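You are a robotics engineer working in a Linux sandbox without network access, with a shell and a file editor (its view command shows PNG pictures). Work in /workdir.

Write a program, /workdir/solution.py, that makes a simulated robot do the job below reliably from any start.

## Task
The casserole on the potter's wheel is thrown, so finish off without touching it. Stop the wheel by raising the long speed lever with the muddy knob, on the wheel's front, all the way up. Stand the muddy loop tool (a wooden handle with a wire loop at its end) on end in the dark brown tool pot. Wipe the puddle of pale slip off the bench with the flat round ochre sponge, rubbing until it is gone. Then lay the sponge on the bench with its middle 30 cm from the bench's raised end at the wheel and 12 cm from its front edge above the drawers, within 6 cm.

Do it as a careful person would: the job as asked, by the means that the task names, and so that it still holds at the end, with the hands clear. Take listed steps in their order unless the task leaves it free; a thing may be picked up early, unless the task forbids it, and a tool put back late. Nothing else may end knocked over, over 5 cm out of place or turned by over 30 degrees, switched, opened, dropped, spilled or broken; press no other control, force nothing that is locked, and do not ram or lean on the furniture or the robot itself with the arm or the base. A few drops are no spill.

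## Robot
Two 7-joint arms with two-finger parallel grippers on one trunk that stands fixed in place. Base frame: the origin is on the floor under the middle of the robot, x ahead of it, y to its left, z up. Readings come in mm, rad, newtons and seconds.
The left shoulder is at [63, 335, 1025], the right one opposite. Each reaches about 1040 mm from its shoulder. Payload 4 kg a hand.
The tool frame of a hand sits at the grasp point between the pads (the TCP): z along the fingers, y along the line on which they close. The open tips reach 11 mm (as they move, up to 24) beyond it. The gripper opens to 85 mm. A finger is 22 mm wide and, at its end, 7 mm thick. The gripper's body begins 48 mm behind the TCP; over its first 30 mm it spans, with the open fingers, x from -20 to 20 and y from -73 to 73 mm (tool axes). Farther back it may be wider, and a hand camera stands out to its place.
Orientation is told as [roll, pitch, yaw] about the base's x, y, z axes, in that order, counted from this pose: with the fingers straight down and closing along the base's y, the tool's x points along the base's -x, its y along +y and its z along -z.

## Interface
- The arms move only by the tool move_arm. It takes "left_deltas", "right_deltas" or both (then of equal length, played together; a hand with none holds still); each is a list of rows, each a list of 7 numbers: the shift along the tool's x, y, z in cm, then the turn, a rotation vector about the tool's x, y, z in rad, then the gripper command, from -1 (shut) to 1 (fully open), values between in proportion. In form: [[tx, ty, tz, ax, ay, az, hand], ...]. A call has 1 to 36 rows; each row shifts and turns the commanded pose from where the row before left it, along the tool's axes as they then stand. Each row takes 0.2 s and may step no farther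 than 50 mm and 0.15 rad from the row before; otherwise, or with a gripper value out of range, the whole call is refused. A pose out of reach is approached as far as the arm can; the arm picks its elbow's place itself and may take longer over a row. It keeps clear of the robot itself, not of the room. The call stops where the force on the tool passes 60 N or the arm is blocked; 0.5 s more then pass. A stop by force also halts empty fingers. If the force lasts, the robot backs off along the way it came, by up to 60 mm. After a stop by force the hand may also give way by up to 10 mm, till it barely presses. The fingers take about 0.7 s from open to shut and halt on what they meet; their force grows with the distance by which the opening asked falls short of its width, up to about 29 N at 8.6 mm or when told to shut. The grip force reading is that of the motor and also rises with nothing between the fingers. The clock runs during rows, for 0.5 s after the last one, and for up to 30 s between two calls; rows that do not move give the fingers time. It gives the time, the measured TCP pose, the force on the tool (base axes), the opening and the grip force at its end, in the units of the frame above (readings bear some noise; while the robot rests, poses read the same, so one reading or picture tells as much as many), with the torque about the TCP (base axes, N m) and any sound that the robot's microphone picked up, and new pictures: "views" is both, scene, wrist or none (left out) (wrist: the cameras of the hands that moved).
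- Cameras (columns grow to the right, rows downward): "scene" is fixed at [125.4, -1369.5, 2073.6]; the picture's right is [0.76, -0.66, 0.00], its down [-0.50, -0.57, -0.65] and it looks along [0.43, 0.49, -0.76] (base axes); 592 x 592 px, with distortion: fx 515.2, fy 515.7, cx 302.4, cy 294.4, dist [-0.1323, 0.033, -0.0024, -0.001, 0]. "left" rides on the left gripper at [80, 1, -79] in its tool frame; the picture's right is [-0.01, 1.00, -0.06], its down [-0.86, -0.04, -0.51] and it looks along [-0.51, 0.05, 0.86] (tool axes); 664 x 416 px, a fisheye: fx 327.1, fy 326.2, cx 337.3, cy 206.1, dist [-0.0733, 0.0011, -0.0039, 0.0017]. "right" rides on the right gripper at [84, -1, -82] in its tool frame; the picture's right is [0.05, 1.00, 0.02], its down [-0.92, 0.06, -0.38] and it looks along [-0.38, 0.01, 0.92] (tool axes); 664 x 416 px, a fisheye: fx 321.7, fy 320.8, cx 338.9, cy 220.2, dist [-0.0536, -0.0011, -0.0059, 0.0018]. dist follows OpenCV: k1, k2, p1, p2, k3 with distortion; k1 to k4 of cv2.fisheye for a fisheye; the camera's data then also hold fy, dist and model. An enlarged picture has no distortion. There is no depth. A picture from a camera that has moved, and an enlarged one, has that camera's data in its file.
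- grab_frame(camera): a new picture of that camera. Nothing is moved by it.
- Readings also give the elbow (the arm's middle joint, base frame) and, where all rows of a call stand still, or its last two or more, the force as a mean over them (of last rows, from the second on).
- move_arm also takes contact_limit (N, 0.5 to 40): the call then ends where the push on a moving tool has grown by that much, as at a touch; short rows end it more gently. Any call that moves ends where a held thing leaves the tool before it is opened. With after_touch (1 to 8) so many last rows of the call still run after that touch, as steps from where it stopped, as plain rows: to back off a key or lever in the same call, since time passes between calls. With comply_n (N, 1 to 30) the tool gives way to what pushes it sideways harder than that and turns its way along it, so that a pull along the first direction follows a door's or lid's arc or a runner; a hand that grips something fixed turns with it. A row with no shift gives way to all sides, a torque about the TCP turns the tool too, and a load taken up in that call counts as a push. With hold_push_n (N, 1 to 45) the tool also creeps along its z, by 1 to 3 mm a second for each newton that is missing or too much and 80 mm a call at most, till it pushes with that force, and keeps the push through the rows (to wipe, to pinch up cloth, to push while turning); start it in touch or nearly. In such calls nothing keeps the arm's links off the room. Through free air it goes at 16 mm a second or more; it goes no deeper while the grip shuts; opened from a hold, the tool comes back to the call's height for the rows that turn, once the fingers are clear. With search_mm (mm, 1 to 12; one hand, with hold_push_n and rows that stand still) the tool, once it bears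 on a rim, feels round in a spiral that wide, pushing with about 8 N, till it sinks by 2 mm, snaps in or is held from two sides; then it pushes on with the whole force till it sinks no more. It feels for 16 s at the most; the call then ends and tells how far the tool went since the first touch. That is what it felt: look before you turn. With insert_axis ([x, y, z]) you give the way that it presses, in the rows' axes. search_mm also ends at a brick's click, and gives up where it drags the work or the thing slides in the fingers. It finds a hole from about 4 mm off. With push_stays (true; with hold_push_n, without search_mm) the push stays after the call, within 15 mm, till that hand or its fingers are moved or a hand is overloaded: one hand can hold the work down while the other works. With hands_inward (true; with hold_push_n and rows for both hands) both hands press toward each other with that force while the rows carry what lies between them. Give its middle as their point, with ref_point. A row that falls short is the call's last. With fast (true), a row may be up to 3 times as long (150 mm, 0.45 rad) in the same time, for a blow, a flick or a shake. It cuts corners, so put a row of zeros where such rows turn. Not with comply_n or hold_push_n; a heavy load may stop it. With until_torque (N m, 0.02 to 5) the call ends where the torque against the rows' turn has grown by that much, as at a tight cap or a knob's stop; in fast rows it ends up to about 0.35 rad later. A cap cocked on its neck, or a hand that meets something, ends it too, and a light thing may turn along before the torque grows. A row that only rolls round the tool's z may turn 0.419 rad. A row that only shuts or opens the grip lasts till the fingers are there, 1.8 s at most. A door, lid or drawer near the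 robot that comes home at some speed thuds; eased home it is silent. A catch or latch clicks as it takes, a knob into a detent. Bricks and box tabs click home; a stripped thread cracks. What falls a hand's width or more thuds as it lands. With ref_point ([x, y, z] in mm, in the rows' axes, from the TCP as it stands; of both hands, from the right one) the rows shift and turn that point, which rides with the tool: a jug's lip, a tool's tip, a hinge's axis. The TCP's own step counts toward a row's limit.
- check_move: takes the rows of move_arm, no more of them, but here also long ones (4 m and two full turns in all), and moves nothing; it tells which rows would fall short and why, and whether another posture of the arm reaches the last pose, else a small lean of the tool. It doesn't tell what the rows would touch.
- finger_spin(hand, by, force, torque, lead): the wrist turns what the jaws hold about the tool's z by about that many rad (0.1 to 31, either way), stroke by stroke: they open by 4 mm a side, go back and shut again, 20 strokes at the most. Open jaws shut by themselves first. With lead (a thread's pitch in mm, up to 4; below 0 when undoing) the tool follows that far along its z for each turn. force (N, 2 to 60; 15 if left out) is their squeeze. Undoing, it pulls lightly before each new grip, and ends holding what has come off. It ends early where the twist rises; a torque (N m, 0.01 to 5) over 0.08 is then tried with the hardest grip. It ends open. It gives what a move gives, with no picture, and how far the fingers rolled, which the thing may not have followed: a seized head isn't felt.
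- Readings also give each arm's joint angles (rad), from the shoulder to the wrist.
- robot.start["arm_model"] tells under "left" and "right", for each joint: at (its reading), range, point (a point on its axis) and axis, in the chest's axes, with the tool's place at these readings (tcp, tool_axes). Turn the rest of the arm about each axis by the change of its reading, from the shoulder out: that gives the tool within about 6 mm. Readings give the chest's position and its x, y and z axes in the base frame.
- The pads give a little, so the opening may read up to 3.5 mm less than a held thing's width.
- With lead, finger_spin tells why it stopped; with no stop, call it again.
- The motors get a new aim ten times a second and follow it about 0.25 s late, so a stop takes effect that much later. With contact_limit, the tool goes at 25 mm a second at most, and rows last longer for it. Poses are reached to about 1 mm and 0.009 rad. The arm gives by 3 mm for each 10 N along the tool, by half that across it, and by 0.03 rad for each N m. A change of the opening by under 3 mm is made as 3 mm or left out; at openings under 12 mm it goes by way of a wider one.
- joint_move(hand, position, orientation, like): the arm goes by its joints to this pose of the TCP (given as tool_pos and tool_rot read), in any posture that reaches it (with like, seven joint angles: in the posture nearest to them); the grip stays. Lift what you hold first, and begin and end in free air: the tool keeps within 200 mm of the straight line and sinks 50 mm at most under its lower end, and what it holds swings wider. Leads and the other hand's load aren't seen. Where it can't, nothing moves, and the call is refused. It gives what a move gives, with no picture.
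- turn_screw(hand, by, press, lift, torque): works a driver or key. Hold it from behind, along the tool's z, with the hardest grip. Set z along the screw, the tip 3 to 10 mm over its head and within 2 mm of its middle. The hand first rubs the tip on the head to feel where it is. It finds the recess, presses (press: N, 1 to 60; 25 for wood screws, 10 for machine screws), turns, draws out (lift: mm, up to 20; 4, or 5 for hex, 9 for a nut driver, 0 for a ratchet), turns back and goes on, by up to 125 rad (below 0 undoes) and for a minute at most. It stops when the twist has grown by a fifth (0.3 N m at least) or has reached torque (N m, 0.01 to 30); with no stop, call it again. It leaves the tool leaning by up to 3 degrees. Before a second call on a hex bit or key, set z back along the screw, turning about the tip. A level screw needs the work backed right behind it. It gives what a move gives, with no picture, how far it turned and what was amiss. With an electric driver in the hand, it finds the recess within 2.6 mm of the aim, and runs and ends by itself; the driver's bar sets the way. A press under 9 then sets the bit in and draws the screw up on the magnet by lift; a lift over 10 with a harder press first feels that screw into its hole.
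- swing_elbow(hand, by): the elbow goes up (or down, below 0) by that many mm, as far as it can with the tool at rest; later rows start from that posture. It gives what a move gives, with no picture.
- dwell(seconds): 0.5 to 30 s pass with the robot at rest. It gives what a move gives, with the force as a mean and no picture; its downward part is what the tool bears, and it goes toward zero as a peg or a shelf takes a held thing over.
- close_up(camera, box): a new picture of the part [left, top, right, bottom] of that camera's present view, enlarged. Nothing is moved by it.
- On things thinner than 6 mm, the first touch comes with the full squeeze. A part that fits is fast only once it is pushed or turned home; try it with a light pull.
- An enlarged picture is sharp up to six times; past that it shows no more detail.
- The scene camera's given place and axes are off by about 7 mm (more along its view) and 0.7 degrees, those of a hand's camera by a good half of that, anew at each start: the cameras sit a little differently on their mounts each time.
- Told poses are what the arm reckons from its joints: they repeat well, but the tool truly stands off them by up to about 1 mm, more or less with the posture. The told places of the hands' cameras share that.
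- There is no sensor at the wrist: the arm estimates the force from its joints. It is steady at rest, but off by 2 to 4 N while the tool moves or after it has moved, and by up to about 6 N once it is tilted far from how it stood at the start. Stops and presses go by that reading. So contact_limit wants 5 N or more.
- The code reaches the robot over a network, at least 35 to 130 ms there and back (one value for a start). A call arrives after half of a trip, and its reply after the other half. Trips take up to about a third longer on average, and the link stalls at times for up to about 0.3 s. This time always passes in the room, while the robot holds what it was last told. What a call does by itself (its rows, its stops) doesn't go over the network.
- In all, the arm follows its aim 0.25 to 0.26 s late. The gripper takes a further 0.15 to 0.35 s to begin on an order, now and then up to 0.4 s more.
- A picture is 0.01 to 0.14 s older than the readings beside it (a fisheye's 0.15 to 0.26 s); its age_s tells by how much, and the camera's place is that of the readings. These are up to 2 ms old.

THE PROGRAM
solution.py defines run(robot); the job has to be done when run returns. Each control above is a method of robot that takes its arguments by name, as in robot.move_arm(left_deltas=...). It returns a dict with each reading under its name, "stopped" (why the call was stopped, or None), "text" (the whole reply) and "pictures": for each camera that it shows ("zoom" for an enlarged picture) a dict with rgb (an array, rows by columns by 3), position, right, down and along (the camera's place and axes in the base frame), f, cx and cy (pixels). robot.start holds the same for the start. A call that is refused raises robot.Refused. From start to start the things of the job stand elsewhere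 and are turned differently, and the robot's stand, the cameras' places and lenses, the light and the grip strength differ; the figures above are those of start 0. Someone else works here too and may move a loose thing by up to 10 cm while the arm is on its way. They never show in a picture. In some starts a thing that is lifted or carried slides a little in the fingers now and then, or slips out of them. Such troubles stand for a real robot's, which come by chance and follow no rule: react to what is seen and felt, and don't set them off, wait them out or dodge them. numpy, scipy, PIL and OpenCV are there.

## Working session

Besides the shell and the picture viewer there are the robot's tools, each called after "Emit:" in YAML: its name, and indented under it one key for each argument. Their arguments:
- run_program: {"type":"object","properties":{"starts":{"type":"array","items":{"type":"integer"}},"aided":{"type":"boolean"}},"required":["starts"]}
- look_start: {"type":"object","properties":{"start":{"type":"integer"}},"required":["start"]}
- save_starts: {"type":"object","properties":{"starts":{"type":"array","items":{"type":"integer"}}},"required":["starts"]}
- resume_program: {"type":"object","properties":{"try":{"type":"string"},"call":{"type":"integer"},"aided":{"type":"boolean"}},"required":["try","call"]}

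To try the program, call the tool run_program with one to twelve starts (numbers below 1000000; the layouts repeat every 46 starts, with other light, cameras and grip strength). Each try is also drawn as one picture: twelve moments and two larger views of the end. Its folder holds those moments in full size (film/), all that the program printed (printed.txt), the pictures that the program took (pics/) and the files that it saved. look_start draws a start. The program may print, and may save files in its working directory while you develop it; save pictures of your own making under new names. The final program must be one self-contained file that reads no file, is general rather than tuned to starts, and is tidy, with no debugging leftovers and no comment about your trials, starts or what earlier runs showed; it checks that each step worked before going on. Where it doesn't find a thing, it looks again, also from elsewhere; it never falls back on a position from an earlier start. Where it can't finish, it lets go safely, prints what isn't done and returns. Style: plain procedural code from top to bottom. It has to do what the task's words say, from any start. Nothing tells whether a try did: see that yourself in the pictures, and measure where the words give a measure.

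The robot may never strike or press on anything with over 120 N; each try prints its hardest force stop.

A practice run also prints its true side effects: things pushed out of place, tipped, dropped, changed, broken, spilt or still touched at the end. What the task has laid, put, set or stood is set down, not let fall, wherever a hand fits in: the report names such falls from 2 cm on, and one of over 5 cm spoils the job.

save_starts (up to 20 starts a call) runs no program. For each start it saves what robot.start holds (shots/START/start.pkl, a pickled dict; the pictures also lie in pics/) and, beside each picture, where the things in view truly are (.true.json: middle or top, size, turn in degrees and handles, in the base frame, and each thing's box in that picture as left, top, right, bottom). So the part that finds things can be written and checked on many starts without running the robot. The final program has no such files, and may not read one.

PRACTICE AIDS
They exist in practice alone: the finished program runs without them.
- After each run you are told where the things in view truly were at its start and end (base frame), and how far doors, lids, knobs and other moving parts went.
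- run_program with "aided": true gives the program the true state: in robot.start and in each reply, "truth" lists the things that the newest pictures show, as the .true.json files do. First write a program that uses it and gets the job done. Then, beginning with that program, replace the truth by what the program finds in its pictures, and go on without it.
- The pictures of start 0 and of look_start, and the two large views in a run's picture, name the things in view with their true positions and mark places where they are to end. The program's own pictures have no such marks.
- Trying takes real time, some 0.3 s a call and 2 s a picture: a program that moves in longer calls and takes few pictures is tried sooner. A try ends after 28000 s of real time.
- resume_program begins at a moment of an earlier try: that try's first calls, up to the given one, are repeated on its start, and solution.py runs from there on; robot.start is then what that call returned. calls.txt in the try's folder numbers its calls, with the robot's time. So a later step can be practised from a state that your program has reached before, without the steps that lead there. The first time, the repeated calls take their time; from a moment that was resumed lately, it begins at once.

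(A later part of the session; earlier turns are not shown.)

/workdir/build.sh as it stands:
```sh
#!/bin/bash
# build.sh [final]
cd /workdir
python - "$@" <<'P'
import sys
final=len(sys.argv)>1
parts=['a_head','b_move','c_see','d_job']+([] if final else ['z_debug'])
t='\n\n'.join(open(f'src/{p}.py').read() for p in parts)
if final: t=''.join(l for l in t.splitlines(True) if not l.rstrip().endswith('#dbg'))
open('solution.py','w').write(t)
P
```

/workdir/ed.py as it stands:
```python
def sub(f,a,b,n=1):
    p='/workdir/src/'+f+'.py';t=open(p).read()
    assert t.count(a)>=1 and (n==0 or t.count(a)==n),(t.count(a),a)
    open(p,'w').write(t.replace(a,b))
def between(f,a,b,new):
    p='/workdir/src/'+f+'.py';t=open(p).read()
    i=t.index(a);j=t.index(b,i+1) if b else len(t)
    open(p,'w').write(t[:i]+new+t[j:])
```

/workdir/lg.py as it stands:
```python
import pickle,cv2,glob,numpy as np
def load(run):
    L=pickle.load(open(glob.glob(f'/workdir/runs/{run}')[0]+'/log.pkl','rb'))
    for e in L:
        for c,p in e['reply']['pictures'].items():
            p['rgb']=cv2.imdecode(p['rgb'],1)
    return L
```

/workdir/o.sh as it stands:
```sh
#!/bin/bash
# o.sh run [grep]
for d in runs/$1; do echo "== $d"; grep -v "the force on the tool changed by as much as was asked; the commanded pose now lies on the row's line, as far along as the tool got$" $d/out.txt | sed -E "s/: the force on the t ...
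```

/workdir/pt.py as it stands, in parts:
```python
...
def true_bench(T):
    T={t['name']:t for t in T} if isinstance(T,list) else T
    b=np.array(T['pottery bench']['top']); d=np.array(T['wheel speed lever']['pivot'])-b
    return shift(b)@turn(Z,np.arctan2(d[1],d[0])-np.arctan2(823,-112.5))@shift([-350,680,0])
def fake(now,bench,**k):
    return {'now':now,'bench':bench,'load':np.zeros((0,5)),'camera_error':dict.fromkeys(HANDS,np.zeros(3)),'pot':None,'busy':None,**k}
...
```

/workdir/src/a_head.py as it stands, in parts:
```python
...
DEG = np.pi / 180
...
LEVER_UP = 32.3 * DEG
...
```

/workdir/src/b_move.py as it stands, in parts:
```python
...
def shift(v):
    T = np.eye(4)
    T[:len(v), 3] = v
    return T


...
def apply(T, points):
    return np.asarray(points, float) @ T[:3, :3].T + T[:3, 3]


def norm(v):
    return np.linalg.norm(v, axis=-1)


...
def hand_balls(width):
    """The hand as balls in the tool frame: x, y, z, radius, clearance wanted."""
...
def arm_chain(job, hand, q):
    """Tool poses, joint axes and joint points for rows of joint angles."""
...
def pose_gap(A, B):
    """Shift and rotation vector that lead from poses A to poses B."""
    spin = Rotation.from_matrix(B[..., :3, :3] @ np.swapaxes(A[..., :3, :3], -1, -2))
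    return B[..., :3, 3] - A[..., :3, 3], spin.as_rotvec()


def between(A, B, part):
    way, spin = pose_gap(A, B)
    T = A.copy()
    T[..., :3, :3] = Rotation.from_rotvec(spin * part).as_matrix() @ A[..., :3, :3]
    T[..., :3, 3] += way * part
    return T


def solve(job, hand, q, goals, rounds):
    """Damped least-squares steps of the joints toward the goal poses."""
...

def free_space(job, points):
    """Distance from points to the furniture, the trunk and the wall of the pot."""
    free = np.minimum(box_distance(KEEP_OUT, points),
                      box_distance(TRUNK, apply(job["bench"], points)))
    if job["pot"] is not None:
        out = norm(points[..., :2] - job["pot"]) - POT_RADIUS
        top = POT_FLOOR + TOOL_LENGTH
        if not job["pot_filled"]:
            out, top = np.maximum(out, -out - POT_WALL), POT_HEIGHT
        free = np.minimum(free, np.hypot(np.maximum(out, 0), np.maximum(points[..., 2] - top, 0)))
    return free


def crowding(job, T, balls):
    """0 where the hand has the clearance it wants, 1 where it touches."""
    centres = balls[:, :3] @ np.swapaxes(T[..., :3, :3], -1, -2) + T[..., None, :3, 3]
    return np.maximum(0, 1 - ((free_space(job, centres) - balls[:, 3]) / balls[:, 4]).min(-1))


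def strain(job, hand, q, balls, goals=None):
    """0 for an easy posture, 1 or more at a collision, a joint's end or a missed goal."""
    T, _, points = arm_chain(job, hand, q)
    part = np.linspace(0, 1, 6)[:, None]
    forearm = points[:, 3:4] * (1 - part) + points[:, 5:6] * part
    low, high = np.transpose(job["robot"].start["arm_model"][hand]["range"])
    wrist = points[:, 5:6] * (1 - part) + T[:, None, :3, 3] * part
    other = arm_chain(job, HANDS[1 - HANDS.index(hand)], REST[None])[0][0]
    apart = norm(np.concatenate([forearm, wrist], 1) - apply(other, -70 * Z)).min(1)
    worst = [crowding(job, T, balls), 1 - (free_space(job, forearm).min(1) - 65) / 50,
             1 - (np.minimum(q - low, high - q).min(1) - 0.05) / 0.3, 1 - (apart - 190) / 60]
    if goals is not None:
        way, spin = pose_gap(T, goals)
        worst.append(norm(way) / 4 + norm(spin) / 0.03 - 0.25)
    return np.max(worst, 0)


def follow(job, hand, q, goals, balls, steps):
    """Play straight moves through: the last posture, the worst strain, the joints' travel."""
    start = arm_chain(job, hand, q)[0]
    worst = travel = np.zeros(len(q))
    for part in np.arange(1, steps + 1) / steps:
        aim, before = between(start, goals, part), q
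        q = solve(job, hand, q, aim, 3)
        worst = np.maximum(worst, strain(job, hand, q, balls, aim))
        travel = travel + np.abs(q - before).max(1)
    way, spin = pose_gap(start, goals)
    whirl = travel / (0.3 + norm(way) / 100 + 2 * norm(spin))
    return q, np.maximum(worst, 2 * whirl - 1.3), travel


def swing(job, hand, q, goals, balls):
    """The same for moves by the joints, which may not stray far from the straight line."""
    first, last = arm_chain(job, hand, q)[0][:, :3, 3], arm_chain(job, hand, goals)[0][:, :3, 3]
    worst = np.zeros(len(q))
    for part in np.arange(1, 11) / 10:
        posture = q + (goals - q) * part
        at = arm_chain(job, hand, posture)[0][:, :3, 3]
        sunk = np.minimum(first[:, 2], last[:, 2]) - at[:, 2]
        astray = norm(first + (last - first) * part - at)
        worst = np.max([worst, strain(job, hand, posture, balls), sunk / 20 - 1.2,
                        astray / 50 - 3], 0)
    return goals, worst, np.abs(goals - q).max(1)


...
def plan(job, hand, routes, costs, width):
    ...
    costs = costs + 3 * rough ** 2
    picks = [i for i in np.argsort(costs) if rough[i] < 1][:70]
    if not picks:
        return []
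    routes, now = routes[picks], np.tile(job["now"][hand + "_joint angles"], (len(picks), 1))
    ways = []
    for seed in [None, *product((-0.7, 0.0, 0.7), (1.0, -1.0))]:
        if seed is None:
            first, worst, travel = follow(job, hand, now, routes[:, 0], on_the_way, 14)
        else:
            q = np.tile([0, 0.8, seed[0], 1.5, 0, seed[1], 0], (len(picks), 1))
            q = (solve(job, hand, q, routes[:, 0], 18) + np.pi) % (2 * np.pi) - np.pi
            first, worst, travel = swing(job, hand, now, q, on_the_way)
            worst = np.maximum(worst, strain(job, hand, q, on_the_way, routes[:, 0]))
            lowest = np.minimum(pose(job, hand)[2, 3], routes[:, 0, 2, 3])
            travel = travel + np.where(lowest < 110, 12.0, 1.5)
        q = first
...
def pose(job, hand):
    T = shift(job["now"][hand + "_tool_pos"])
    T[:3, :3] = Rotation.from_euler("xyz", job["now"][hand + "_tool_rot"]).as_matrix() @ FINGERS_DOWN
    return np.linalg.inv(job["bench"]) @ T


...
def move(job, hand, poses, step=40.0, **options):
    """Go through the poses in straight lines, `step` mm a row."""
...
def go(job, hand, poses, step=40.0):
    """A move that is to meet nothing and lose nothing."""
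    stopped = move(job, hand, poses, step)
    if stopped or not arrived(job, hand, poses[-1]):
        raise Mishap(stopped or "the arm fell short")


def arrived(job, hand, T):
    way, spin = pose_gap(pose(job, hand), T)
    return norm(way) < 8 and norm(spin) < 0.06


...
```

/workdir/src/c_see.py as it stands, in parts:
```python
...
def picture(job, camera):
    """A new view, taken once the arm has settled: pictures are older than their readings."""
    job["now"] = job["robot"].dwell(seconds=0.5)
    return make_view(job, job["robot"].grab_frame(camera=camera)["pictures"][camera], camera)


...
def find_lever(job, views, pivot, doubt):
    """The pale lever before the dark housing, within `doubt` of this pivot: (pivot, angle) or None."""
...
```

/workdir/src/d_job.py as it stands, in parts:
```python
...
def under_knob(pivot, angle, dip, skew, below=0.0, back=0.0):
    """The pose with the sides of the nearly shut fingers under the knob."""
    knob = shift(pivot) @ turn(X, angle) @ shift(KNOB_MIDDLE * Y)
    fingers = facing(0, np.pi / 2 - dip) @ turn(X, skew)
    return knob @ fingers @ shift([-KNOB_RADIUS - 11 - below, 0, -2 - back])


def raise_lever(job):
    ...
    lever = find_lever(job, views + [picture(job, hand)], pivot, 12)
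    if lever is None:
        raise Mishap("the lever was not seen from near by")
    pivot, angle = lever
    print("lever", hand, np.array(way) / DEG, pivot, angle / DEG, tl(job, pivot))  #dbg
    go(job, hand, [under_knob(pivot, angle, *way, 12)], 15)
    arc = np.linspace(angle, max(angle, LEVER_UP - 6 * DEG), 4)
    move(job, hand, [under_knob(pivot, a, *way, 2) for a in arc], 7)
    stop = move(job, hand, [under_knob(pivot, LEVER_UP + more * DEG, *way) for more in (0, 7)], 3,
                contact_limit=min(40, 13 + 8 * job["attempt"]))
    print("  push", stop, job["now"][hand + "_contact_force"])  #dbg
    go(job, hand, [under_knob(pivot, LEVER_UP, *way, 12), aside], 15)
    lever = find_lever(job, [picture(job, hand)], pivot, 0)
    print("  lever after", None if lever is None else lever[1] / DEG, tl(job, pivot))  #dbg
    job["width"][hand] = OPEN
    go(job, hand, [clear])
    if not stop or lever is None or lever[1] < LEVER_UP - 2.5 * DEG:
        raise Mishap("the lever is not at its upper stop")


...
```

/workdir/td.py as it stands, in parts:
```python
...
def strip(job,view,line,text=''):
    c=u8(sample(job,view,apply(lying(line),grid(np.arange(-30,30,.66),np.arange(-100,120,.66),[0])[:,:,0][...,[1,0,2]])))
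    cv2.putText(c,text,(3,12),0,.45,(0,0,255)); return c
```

```bash
cd /workdir && cat pt.py | head -40; python - <<'E'
from pt import *
L=load('017_start8')
e0,e1=L[61],L[62]
j0=fake(e0['reply'],e0['bench']); j1=fake(e1['reply'],e1['bench'])
A,B=pose(j0,'right'),pose(j1,'right')
job=dict(j1,pot=e1['job']['pot'],pot_filled=False)
balls=np.vstack([hand_balls(0),e1['job']['load']])
print(job['pot'],e1['job']['load'])
for p in np.linspace(0,1,29):
    T=between(A,B,p); c=apply(T,balls[:,:3]); f=free_space(job,c)-balls[:,3]
    k=np.argmin(f/balls[:,4]); print('%.2f'%p,T[:3,3].round(),balls[k].round(),c[k].round(),f[k].round(1))
E
```

```text
import pickle,time,glob
from lg import load
import geo
from geo import save,mont
for _p in ('a_head','b_move','c_see'): exec(compile(open(f'/workdir/src/{_p}.py').read(),_p,'exec'))
np.set_printoptions(precision=1,suppress=True,linewidth=200)
def true_bench(T):
    T={t['name']:t for t in T} if isinstance(T,list) else T
    b=np.array(T['pottery bench']['top']); d=np.array(T['wheel speed lever']['pivot'])-b
    return shift(b)@turn(Z,np.arctan2(d[1],d[0])-np.arctan2(823,-112.5))@shift([-350,680,0])
def fake(now,bench,**k):
    return {'now':now,'bench':bench,'load':np.zeros((0,5)),'camera_error':dict.fromkeys(HANDS,np.zeros(3)),'pot':None,'busy':None,**k}
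_c={}
def shots(run,*need,call=None):
    """yield (job, view, truth, entry)"""
    if run not in _c: _c.clear(); _c[run]=load(run)
    L=_c[run]; B=true_bench(L[0]['reply']['truth']) if 'truth' in L[0]['reply'] else None; truth={}
    for n,e in enumerate(L):
        r=e['reply']; e['n']=n
        if 'left_tool_pos' in r: now=r
        truth={**truth,**{t['name']:t for t in r.get('truth',[])}}
        if all((w[1:] not in e['stack']) if w[0]=='!' else (w in e['stack']) for w in need) and (call is None or e['call']==call):
            for c,p in r['pictures'].items():
                job=fake(now,B if B is not None else e['bench'],**{'camera_error':calib(run),**e.get('job',{})})
                yield job,make_view(job,p,e['kw'].get('camera',c)),truth,e
import os
def calib(run):
    f=f'/workdir/my/cal_{run.split("start")[1]}.pkl'
    if not os.path.exists(f):
        L=_c[run]; pickle.dump({h:camera_error(h,[L[0]['reply']]) for h in HANDS},open(f,'wb'))
    return pickle.load(open(f,'rb'))
def local(job,p): return apply(np.linalg.inv(job['bench']),p)
def err(B,T):
    D=np.linalg.inv(T)@B; return np.array([*D[:3,3],np.arctan2(D[1,0],D[0,0])/DEG])
def u8(c): return np.nan_to_num(c).clip(0,255).astype(np.uint8).copy()
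R8=[f'008_start{s}' for s in (1,3,5,9,17,18,24,30)]
R10=[f'010_start{s}' for s in (1,3,5,9,12,17,18,24,27,30)]
def true_tool(job,tr):
    t=tr['muddy loop tool']; yaw=t['yaw']*DEG-np.arctan2(job['bench'][1,0],job['bench'][0,0])
    return local(job,t['centre'])[:2]-65*np.array([np.cos(yaw),np.sin(yaw)]),yaw
[ 262.2 -325.3] [[-33.6   0.4  35.5  10.   12. ]
 [-61.1   0.5  47.6  10.   12. ]
 [-88.6   0.6  59.7  10.   12. ]]
0.00 [ 147. -428.   50.] [-34.   0.  35.  10.  12.] [ 141. -383.   32.] 21.5
0.04 [ 151. -418.   54.] [-89.   1.  60.  10.  12.] [ 133. -315.   32.] 21.5
0.07 [ 155. -408.   58.] [-89.   1.  60.  10.  12.] [ 133. -307.   31.] 20.9
0.11 [ 158. -398.   61.] [-89.   1.  60.  10.  12.] [ 133. -299.   30.] 20.3
0.14 [ 162. -388.   65.] [-89.   1.  60.  10.  12.] [ 133. -291.   29.] 19.5
0.18 [ 166. -378.   69.] [-89.   1.  60.  10.  12.] [ 134. -284.   29.] 18.7
0.21 [ 169. -368.   73.] [-89.   1.  60.  10.  12.] [ 136. -277.   28.] 17.8
0.25 [ 173. -358.   76.] [-89.   1.  60.  10.  12.] [ 137. -270.   27.] 17.0
0.29 [ 177. -348.   80.] [-89.   1.  60.  10.  12.] [ 139. -264.   26.] 16.1
0.32 [ 180. -338.   84.] [-89.   1.  60.  10.  12.] [ 142. -257.   25.] 15.3
0.36 [ 184. -328.   88.] [-89.   1.  60.  10.  12.] [ 145. -251.   25.] 14.6
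0.39 [ 188. -318.   91.] [-89.   1.  60.  10.  12.] [ 148. -245.   24.] 14.0
0.43 [ 191. -308.   95.] [-89.   1.  60.  10.  12.] [ 152. -239.   23.] 13.5
0.46 [ 195. -298.   99.] [-89.   1.  60.  10.  12.] [ 156. -234.   23.] 13.2
0.50 [ 199. -288.  103.] [-89.   1.  60.  10.  12.] [ 160. -228.   23.] 13.0
0.54 [ 202. -278.  106.] [-89.   1.  60.  10.  12.] [ 165. -223.   23.] 13.0
0.57 [ 206. -268.  110.] [-89.   1.  60.  10.  12.] [ 170. -217.   23.] 13.3
0.61 [ 210. -258.  114.] [-89.   1.  60.  10.  12.] [ 176. -212.   24.] 13.7
0.64 [ 213. -248.  118.] [-89.   1.  60.  10.  12.] [ 182. -206.   24.] 14.5
0.68 [ 217. -238.  122.] [-89.   1.  60.  10.  12.] [ 188. -201.   25.] 15.5
0.71 [ 221. -228.  125.] [-89.   1.  60.  10.  12.] [ 195. -195.   27.] 16.8
0.75 [ 224. -218.  129.] [-89.   1.  60.  10.  12.] [ 202. -190.   28.] 18.4
0.79 [ 228. -208.  133.] [-89.   1.  60.  10.  12.] [ 210. -184.   30.] 20.3
0.82 [ 232. -198.  137.] [-89.   1.  60.  10.  12.] [ 217. -178.   33.] 22.6
0.86 [ 235. -188.  140.] [-89.   1.  60.  10.  12.] [ 225. -172.   35.] 25.2
0.89 [ 239. -178.  144.] [-89.   1.  60.  10.  12.] [ 233. -166.   38.] 28.1
0.93 [ 243. -168.  148.] [-89.   1.  60.  10.  12.] [ 242. -160.   41.] 31.4
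0.96 [ 246. -158.  152.] [-89.   1.  60.  10.  12.] [ 250. -153.   45.] 35.0
1.00 [ 250. -148.  155.] [-89.   1.  60.  10.  12.] [ 259. -146.   49.] 39.0
```

```bash
cd /workdir && python - <<'E'
from pt import *
L=load('017_start8')
e0,e1=L[61],L[62]
j0=fake(e0['reply'],e0['bench']); j1=fake(e1['reply'],e1['bench'])
A,B=pose(j0,'right'),pose(j1,'right')
pot=e1['job']['pot']
print(len(e1['kw']['right_deltas']),e0['reply']['time_s'],e1['reply']['time_s'],e0['reply']['right_joint angles'],e1['reply']['right_joint angles'])
balls=np.vstack([hand_balls(15),e1['job']['load']])
for p in np.linspace(0,1,21):
    T=between(A,B,p); c=apply(T,balls[:,:3]); f=np.hypot(np.maximum(norm(c[:,:2]-pot)-47,0),np.maximum(c[:,2]-115,0))-balls[:,3]
    k=np.argmin(f); print('%.2f'%p,T[:3,3].round(),balls[k].round(),c[k].round(),f[k].round(1))
E
grep -n "#6[0-4]" runs/017_start8/out.txt; ls runs/017_start8/film
```

```text
17 100.3 105.3 [-0.41, 1.201, 0.131, 0.806, -0.471, 1.415, -0.819] [-0.096, 0.862, -0.269, 1.902, 0.098, -0.644, 0.192]
0.00 [ 147. -428.   50.] [-61.   1.  48.  10.  12.] [ 137. -353.   32.] 71.3
0.05 [ 152. -414.   55.] [  0. -57. -78.  14.   8.] [ 209. -431.  132.] 58.9
0.10 [ 158. -400.   61.] [  0. -42. -55.  14.   8.] [ 196. -406.  118.] 43.6
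0.15 [ 163. -386.   66.] [  0. -42. -55.  14.   8.] [ 197. -387.  126.] 29.8
0.20 [ 168. -372.   71.] [  0. -42. -55.  14.   8.] [ 198. -368.  133.] 20.9
0.25 [ 173. -358.   76.] [  0. -28. -26.  13.   6.] [ 192. -350.  108.] 14.7
0.30 [ 178. -344.   82.] [  0. -28. -26.  13.   6.] [ 194. -333.  114.] 8.7
0.35 [ 183. -330.   87.] [  0. -28. -26.  13.   6.] [ 196. -317.  120.] 7.3
0.40 [ 188. -316.   92.] [  8. -11.  20.   4.   2.] [ 208. -311.   78.] 5.9
0.45 [ 193. -302.   97.] [  8. -11.  20.   4.   2.] [ 213. -297.   84.] 6.2
0.50 [ 199. -288.  103.] [ 8. 11. 20.  4.  2.] [ 207. -299.   83.] 10.2
0.55 [ 204. -274.  108.] [ 8. 11. 20.  4.  2.] [ 215. -285.   89.] 11.7
0.60 [ 209. -260.  113.] [ 8. 11. 20.  4.  2.] [ 222. -271.   96.] 17.0
0.65 [ 214. -246.  119.] [ 8. 11. 20.  4.  2.] [ 229. -257.  103.] 25.4
0.70 [ 219. -232.  124.] [ 0. 14.  6. 10.  4.] [ 220. -244.  115.] 34.6
0.75 [ 224. -218.  129.] [  0.  28. -26.  13.   6.] [ 203. -247.  141.] 44.4
0.80 [ 229. -204.  134.] [  0.  28. -26.  13.   6.] [ 209. -234.  146.] 53.5
0.85 [ 235. -190.  140.] [  0.  28. -26.  13.   6.] [ 216. -220.  151.] 63.9
0.90 [ 240. -176.  145.] [  0.  28. -26.  13.   6.] [ 222. -207.  157.] 75.4
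0.95 [ 245. -162.  150.] [  0.  42. -55.  14.   8.] [ 207. -213.  177.] 85.5
1.00 [ 250. -148.  155.] [  0.  57. -78.  14.   8.] [ 199. -220.  193.] 95.0
00_0s.png
01_19s.png
02_39s.png
03_53s.png
04_70s.png
05_83s.png
06_99s.png
07_115s.png
08_140s.png
09_163s.png
10_199s.png
11_215s.png
```

```bash
cd /workdir && cat > t6.py <<'E'
from pt import *
import sys
for d in sorted(glob.glob('runs/'+sys.argv[1])):
    L=load(d[5:])
    idx=[n for n,e in enumerate(L) if e['call']=='move_arm' and 'raise_lever' in e['stack'] and 'contact_limit' in e['kw']]
    for n in idx[:2]:
        h=L[n]['job']['busy']; P=lambda k: pose(fake(L[k]['reply'],L[k]['bench']),h)
        C=P(n-2); out=[]
        F0=np.array(L[n-2]['reply'][h+'_contact_force'])
        for k in (n-1,n):
            for r in L[k]['kw'][h+'_deltas']:
                D=shift(np.array(r[:3])*10); D[:3,:3]=Rotation.from_rotvec(r[3:6]).as_matrix(); C=C@D
            w,s=pose_gap(P(k),C); out+=['lag %.1f %.1fdeg F %.1f'%(norm(w),norm(s)/DEG,norm(L[k]['reply'][h+'_contact_force']-F0))]
        print(d[5:],h[0],out,bool(L[n]['reply']['stopped']))
E
python t6.py "01[567]_*"
```

```text
015_start1 l ['lag 2.1 0.6deg F 8.0', 'lag 23.9 3.3deg F 5.1'] True
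015_start10 l ['lag 4.9 0.6deg F 8.2', 'lag 24.7 3.3deg F 4.9'] True
015_start11 l ['lag 1.0 0.5deg F 4.9', 'lag 27.0 4.8deg F 3.2'] True
015_start15 l ['lag 3.7 0.2deg F 7.6', 'lag 24.5 4.0deg F 4.7'] True
015_start22 l ['lag 5.4 0.4deg F 7.7', 'lag 23.7 3.1deg F 2.5'] True
015_start27 l ['lag 4.2 0.2deg F 5.7', 'lag 23.0 3.0deg F 2.0'] True
015_start29 l ['lag 2.2 0.4deg F 5.0', 'lag 22.7 4.0deg F 4.6'] True
015_start64 l ['lag 7.9 0.7deg F 6.1', 'lag 24.1 1.6deg F 2.0'] True
016_start16 r ['lag 4.3 0.6deg F 6.9', 'lag 17.8 2.7deg F 2.2'] True
016_start19 l ['lag 1.3 0.3deg F 7.1', 'lag 24.7 4.6deg F 6.4'] True
016_start20 l ['lag 2.1 0.5deg F 7.9', 'lag 21.0 2.7deg F 2.9'] True
016_start21 l ['lag 3.8 0.5deg F 7.7', 'lag 20.2 2.5deg F 2.7'] True
016_start25 l ['lag 1.7 0.3deg F 7.7', 'lag 23.8 4.6deg F 6.5'] True
016_start26 r ['lag 7.2 0.3deg F 7.6', 'lag 24.6 3.5deg F 3.4'] True
016_start28 l ['lag 2.6 0.6deg F 7.0', 'lag 22.9 3.5deg F 4.3'] True
016_start31 l ['lag 2.3 0.3deg F 6.6', 'lag 18.8 3.9deg F 1.0'] True
016_start6 l ['lag 3.2 0.7deg F 7.3', 'lag 24.9 4.5deg F 1.6'] True
016_start64 l ['lag 6.7 0.7deg F 6.3', 'lag 23.0 1.8deg F 3.1'] True
017_start12 l ['lag 4.9 0.4deg F 3.7', 'lag 23.2 3.6deg F 2.7'] True
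017_start13 l ['lag 5.7 0.8deg F 8.7', 'lag 19.8 1.8deg F 16.4'] False
017_start13 l ['lag 0.6 0.1deg F 1.6', 'lag 19.3 1.5deg F 16.5'] False
017_start14 l ['lag 4.7 0.7deg F 8.5', 'lag 22.3 2.8deg F 2.8'] True
017_start17 r ['lag 5.3 0.9deg F 5.1', 'lag 24.9 4.7deg F 3.1'] True
017_start23 l ['lag 4.6 0.6deg F 8.1', 'lag 19.9 2.2deg F 3.8'] True
017_start3 l ['lag 1.1 0.5deg F 6.7', 'lag 22.3 4.2deg F 4.0'] True
017_start32 l ['lag 2.6 0.3deg F 5.9', 'lag 23.8 4.0deg F 3.8'] True
017_start33 l ['lag 4.7 0.5deg F 7.5', 'lag 18.5 2.3deg F 4.4'] True
017_start5 l ['lag 2.4 0.4deg F 7.7', 'lag 21.4 3.8deg F 3.2'] True
017_start7 l ['lag 3.0 0.7deg F 5.9', 'lag 24.0 4.0deg F 2.3'] True
017_start8 l ['lag 5.2 0.7deg F 5.2', 'lag 22.6 2.5deg F 1.6'] True
017_start9 l ['lag 3.6 0.5deg F 9.4', 'lag 18.5 2.1deg F 3.8'] True
```

```bash
cd /workdir && python - <<'E'
from ed import *
between('d_job','    stop = move(job, hand, [under_knob(pivot, LEVER_UP + more','    lever = find_lever(job, [picture(job, hand)], pivot, 0)','''    up, beyond = (under_knob(pivot, LEVER_UP + more * DEG, *way) for more in (0, 8))
    touched = move(job, hand, [up, beyond], 3, contact_limit=min(40, 12 + 8 * job["attempt"]))
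    held_back = touched or not arrived(job, hand, beyond)
    print("  push", touched, held_back, job["now"][hand + "_contact_force"])  #dbg
    move(job, hand, [under_knob(pivot, LEVER_UP - (1 if touched else 6) * DEG, *way, 12)], 10)
    go(job, hand, [aside], 15)
''')
sub('d_job','if not stop or lever is None','if not held_back or lever is None')
sub('b_move','''def free_space(job, points):
    """Distance from points to the furniture, the trunk and the wall of the pot."""''','''def free_space(job, points, berth=0.0):
    """Distance from points to the furniture, the trunk and (less a berth) the wall of the pot."""''')
sub('b_move','''        free = np.minimum(free, np.hypot(np.maximum(out, 0), np.maximum(points[..., 2] - top, 0)))
''','''        over = np.maximum(points[..., 2] - top, 0)
        free = np.minimum(free, np.hypot(np.maximum(out, 0), over) - berth)
''')
sub('b_move','def crowding(job, T, balls):','def crowding(job, T, balls, berth=0.0):')
sub('b_move','''    return np.maximum(0, 1 - ((free_space(job, centres) - balls[:, 3]) / balls[:, 4]).min(-1))''','''    clearance = free_space(job, centres, berth) - balls[:, 3]
    return np.maximum(0, 1 - (clearance / balls[:, 4]).min(-1))''')
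sub('b_move','def strain(job, hand, q, balls, goals=None):','def strain(job, hand, q, balls, goals=None, berth=0.0):')
sub('b_move','worst = [crowding(job, T, balls), 1 - (free','worst = [crowding(job, T, balls, berth), 1 - (free')
between('b_move','def follow(','def swing(','''def follow(job, hand, q, goals, balls, steps, berth=0.0):
    """Play straight moves through: the last posture, the worst strain, the joints' travel.

    Away from the ends of a move the pot is given a berth, as a fast arm strays from its line.
    """
    start = arm_chain(job, hand, q)[0]
    way, spin = pose_gap(start, goals)
    length = norm(way) + 200 * norm(spin)
    worst = travel = np.zeros(len(q))
    for part in np.arange(1, steps + 1) / steps:
        aim, before = between(start, goals, part), q
        q = solve(job, hand, q, aim, 3)
        wide = np.minimum(berth, 0.15 * min(part, 1 - part) * length)[:, None]
        worst = np.maximum(worst, strain(job, hand, q, balls, aim, wide))
        travel = travel + np.abs(q - before).max(1)
    whirl = travel / (0.3 + length / 100)
    return q, np.maximum(worst, 2 * whirl - 1.3), travel


''')
sub('b_move','strain(job, hand, posture, balls), sunk','strain(job, hand, posture, balls, berth=15), sunk')
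sub('b_move','routes[:, 0], on_the_way, 14)','routes[:, 0], on_the_way, 14, 20)')
E
./build.sh
```

```text
(no output)
```

```bash
cd /workdir && ./o.sh "017_*" "seek the loop|^tool |stays not|ochre|laid|slip left" 130 | grep -v "tool grip" | paste -s | sed 's/== runs/\n/g' | cut -c1-520
```

```text
/017_start12	 seek the loop tool [130 -280 0] right [35.7 -357.5 0. ] 181 35	 seek the loop tool [35.7 -357.5 0. ] right [37. -358.3 0. ] 193 47	tool [37. -358.3 6.2] ERR [-3.1 0.2 -0.4] 0.3	 ochre in pot 81	 slip left 0 unseen 0 []	laid [121.5 -295.3] [51 56] ERR [-1. -1.5]	 slip left 0 unseen 0 []	
/017_start13	
/017_start14	 seek the loop tool [130 -280 0] right [121.2 -273.1 0. ] 216 79	tool [121.2 -273.1 1.4] ERR [1.9 0.6 -0.9] -0.1	 ochre in pot 65	 slip left 0 unseen 0 []	laid [120.5 -299. ] [29 37] ERR [0.2 -0.6]	 slip left 0 unseen 0 []	
/017_start17	 seek the loop tool [130 -280 0] right [37.6 -336.9 0. ] 147 47	 seek the loop tool [37.6 -336.9 0. ] right [37.4 -338.7 0. ] 172 46	tool [37.4 -338.7 5.8] ERR [-0.2 1.6 -0.3] 0.1	 ochre in pot 0	 seek the loop tool [130 -280 0] right [85.8 -371.4 0. ] 200 72	 seek the loop tool [85.8 -371.4 0. ] right [86. -371.4 0. ] 197 70	tool [86. -371.4 5.6] ERR [-0.2 2.3 -0.3] 2.3	 ochre in pot 0	 seek the loop tool [130 -280 0] right [105.5 -406.5 0. ] 206 38	 seek the loop tool [105.5 -406.5 0. ] right [105.6 
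/017_start23	 seek the loop tool [130 -280 0] right [82.7 -272.8 0. ] 201 82	tool [82.7 -272.8 3.9] ERR [0.4 1.9 -0.3] 0.5	 stays not [-67 25 -49 -66 -52 -64] ERR [18. 62.7 -0.3] -26.5	 seek the loop tool [130 -280 0] right [119.3 -339.4 0. ] 200 80	 seek the loop tool [119.3 -339.4 0. ] right [119.5 -339.2 0. ] 199 83	tool [119.5 -339.2 3.5] ERR [-1.6 0.1 -0.3] -0.5	 ochre in pot 60	 slip left 96 unseen 0 [[227.0, -76.0], [231.0, -80.0], [231.0, -76.0], [235.0, -76.0], [239.0, -252.0], [239.0, -248.0]]	 slip left 
/017_start3	 seek the loop tool [130 -280 0] right [78.4 -312.2 0. ] 218 88	 seek the loop tool [78.4 -312.2 0. ] right [79.7 -311.7 0. ] 219 85	tool [79.7 -311.7 1.1] ERR [1.5 1. -0.8] -0.2	 ochre in pot 72	 slip left 0 unseen 0 []	laid [118.8 -299. ] [31 38] ERR [0.4 -0.6]	 slip left 0 unseen 0 []	
/017_start32	 seek the loop tool [130 -280 0] right [102.4 -276. 0. ] 217 79	tool [102.4 -276. 1.4] ERR [0.6 0.9 -0.4] 0.2	 ochre in pot 119	 slip left 0 unseen 0 []	laid [109.8 -288.3] [62 66] ERR [11.8 -9.7]	 slip left 0 unseen 0 []	
/017_start33	 seek the loop tool [130 -280 0] right [128.7 -267. 0. ] 206 87	tool [128.7 -267. 2.2] ERR [-0.5 1.6 -0.5] 0.1	 ochre in pot 78	 slip left 0 unseen 0 []	laid [120.1 -298. ] [65 68] ERR [0.4 -0.5]	 slip left 0 unseen 0 []	
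/017_start5	 seek the loop tool [130 -280 0] right [141.6 -271.8 0. ] 208 88	tool [141.6 -271.8 1.7] ERR [0.4 -0.6 -1.4] -1.4	 stays not [-68 -70 -56 -24 9 28] ERR [54.6 9.2 -1.4] -2.4	 seek the loop tool [130 -280 0] right [122.3 -220. 0. ] 203 90	 seek the loop tool [122.3 -220. 0. ] right [122.6 -220. 0. ] 205 88	tool [122.6 -220. 1.7] ERR [0.4 0.1 -1.4] -0.2	 ochre in pot 90	 slip left 0 unseen 0 []	laid [116.8 -296.7] [58 62] ERR [3.7 -3. ]	 slip left 0 unseen 0 []	
/017_start7	 seek the loop tool [130 -280 0] right [47.2 -303.7 0. ] 203 73	 seek the loop tool [47.2 -303.7 0. ] right [46.3 -304.6 0. ] 213 79	tool [46.3 -304.6 4.3] ERR [-0.5 1.7 0.2] -0.6	 ochre in pot 80	 slip left 0 unseen 0 []	laid [107.5 -288. ] [46 50] ERR [12.3 -12.1]	 slip left 0 unseen 0 []	
/017_start8	 seek the loop tool [130 -280 0] right [82.4 -403.1 0. ] 211 99	 seek the loop tool [82.4 -403.1 0. ] right [84.2 -404. 0. ] 202 91	tool [84.2 -404. 1.7] ERR [1.1 1.3 -1. ] -0.1	 ochre in pot 112	 slip left 0 unseen 0 []	laid [121.8 -299. ] [61 66] ERR [0. 0.]	 slip left 0 unseen 0 []	
/017_start9	 seek the loop tool [130 -280 0] right [143.6 -344.1 0. ] 226 97	 seek the loop tool [143.6 -344.1 0. ] right [143.3 -343.6 0. ] 223 84	tool [143.3 -343.6 3.7] ERR [-0.1 1.6 -0. ] -0.7	 ochre in pot 67	 slip left 0 unseen 0 []	laid [115.8 -296.7] [57 61] ERR [4.5 -0.7]	 slip left 0 unseen 0 []
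```

```bash
cd /workdir && cat > t7.py <<'E'
from pt import *
import sys
for d in sorted(glob.glob('runs/'+sys.argv[1])):
    L=load(d[5:]); T={}
    for e in L: T.update({t['name']:t for t in e['reply'].get('truth',[])})
    B=np.linalg.inv(true_bench(T)); t=T['muddy loop tool']
    rel=[l for l in open(d+'/out.txt') if l.startswith('in pot')]
    print(d[5:],'tilt',90-t['tilt'],'tool-pot',(apply(B,t['centre'])-apply(B,T['brown tool pot']['centre'])).round(),'sponge',apply(B,T['muddy round sponge']['centre']).round(),rel[-1].strip()[:90] if rel else '')
E
python t7.py "01[67]_*"
```

```text
016_start16 tilt 16 tool-pot [-3. 16. 11.] sponge [ 122. -298.   12.] in pot [  0. 120.  30.] 48 0.5 HELD [ 2.6  1.2 -0.7] tilt 84
016_start19 tilt 14 tool-pot [15. 11. 13.] sponge [ 117. -298.   11.] in pot [  0. 120.  30.] 12 0.5 HELD [-1.8  0.8 -0.7] tilt 85
016_start20 tilt 18 tool-pot [-1. 17. 11.] sponge [ 118. -297.   11.] in pot [  0. 120.  30.] 51 0.622173047639603 HELD [-1.1  1.  -1.6] tilt 77
016_start21 tilt 20 tool-pot [-0. 15. 11.] sponge [ 119. -299.   11.] in pot [  0. 120.  30.] 51 0.622173047639603 HELD [-1.2  0.6 -0.8] tilt 77
016_start25 tilt 14 tool-pot [  9. -17.  12.] sponge [ 122. -302.   12.] in pot [  0. 180.  30.] 165 0.5 HELD [-1.8 -0.3 -3.5] tilt 88
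016_start26 tilt -18 tool-pot [12. 11. 12.] sponge [ 121. -302.   11.] in pot [-45. 180.  30.] 48 0.5 HELD [-4.9  1.5 -0.5] tilt 95
016_start28 tilt 14 tool-pot [ 14. -11.  11.] sponge [ 122. -301.   12.] in pot [  0. 180.  30.] 174 0.5 HELD [-1.4  1.5 -1.8] tilt 84
016_start31 tilt 17 tool-pot [14.  5. 11.] sponge [ 119. -280.   11.] in pot [  0. 180.  30.] 210 0.5512121212121215 HELD [ 2.2 -0.6 -1.1] tilt 84
016_start6 tilt 18 tool-pot [ 4. 17. 12.] sponge [ 122. -296.   12.] in pot [  0. 180.  30.] 39 0.5 HELD [-1.8  0.8 -1.1] tilt 83
016_start64 tilt 9 tool-pot [13. 13. 13.] sponge [ 113. -300.   11.] in pot [  0. 120.  30.] 3 0.5 HELD [-0.5 -0.  -4.8] tilt 88
017_start12 tilt 19 tool-pot [ 4. 15. 12.] sponge [ 120. -299.   11.] in pot [-45. 120.  30.] 69 0.8141592653589793 HELD [-2.4 -0.4 -0.5] tilt 78
017_start13 tilt 89 tool-pot [-164.  111.  -50.] sponge [328. -81.  11.] 
017_start14 tilt 17 tool-pot [  7. -15.  12.] sponge [ 120. -299.   11.] in pot [  0. 120.  30.] 222 0.6396263401595463 HELD [ 2.4  0.3 -1.4] tilt 82
017_start17 tilt 19 tool-pot [ 5. 14. 11.] sponge [ 119. -299.   12.] in pot [   0. -120.   30.] 45 0.8141592653589793 HELD [-0.1  0.1 -1.3] tilt 77
017_start23 tilt 11 tool-pot [17.  6. 12.] sponge [ 118. -296.   11.] in pot [  0. 180.  30.] 11 2.3141592653589793 HELD [-0.7  0.7 -0.6] tilt 80
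017_start3 tilt 14 tool-pot [ 10. -13.  12.] sponge [ 120. -299.   11.] in pot [-45. 180.  30.] 234 0.6396263401595463 HELD [ 1.2  0.3 -0.7] tilt 82
017_start32 tilt -20 tool-pot [-15.  -4.  11.] sponge [ 107. -289.   11.] in pot [   0. -120.   30.] 27 0.5 HELD [ 1.7 -0.2 -3.9] tilt 90
017_start33 tilt 19 tool-pot [10. 12. 12.] sponge [ 117. -298.   11.] in pot [  0. 180.  30.] 46 1.5641592653589793 HELD [0.7 0.  0.3] tilt 77
017_start5 tilt 20 tool-pot [14. -4. 12.] sponge [ 119. -296.   11.] in pot [  0. 120.  30.] 274 1.5641592653589793 HELD [1.5 0.1 0.5] tilt 77
017_start7 tilt 11 tool-pot [16. -6. 12.] sponge [ 108. -287.   12.] in pot [  0. 180.  30.] 243 0.5 HELD [ 0.6  0.4 -1.1] tilt 86
017_start8 tilt 16 tool-pot [ 8. 11. 11.] sponge [ 118. -300.   11.] in pot [  0. 180.  30.] 15 0.5 HELD [1.9 0.6 0.2] tilt 86
017_start9 tilt 18 tool-pot [16.  1. 12.] sponge [ 116. -296.   12.] in pot [  0. 120.  30.] 11 2.3141592653589793 HELD [-0.6 -0.2 -0.8] tilt 77
```

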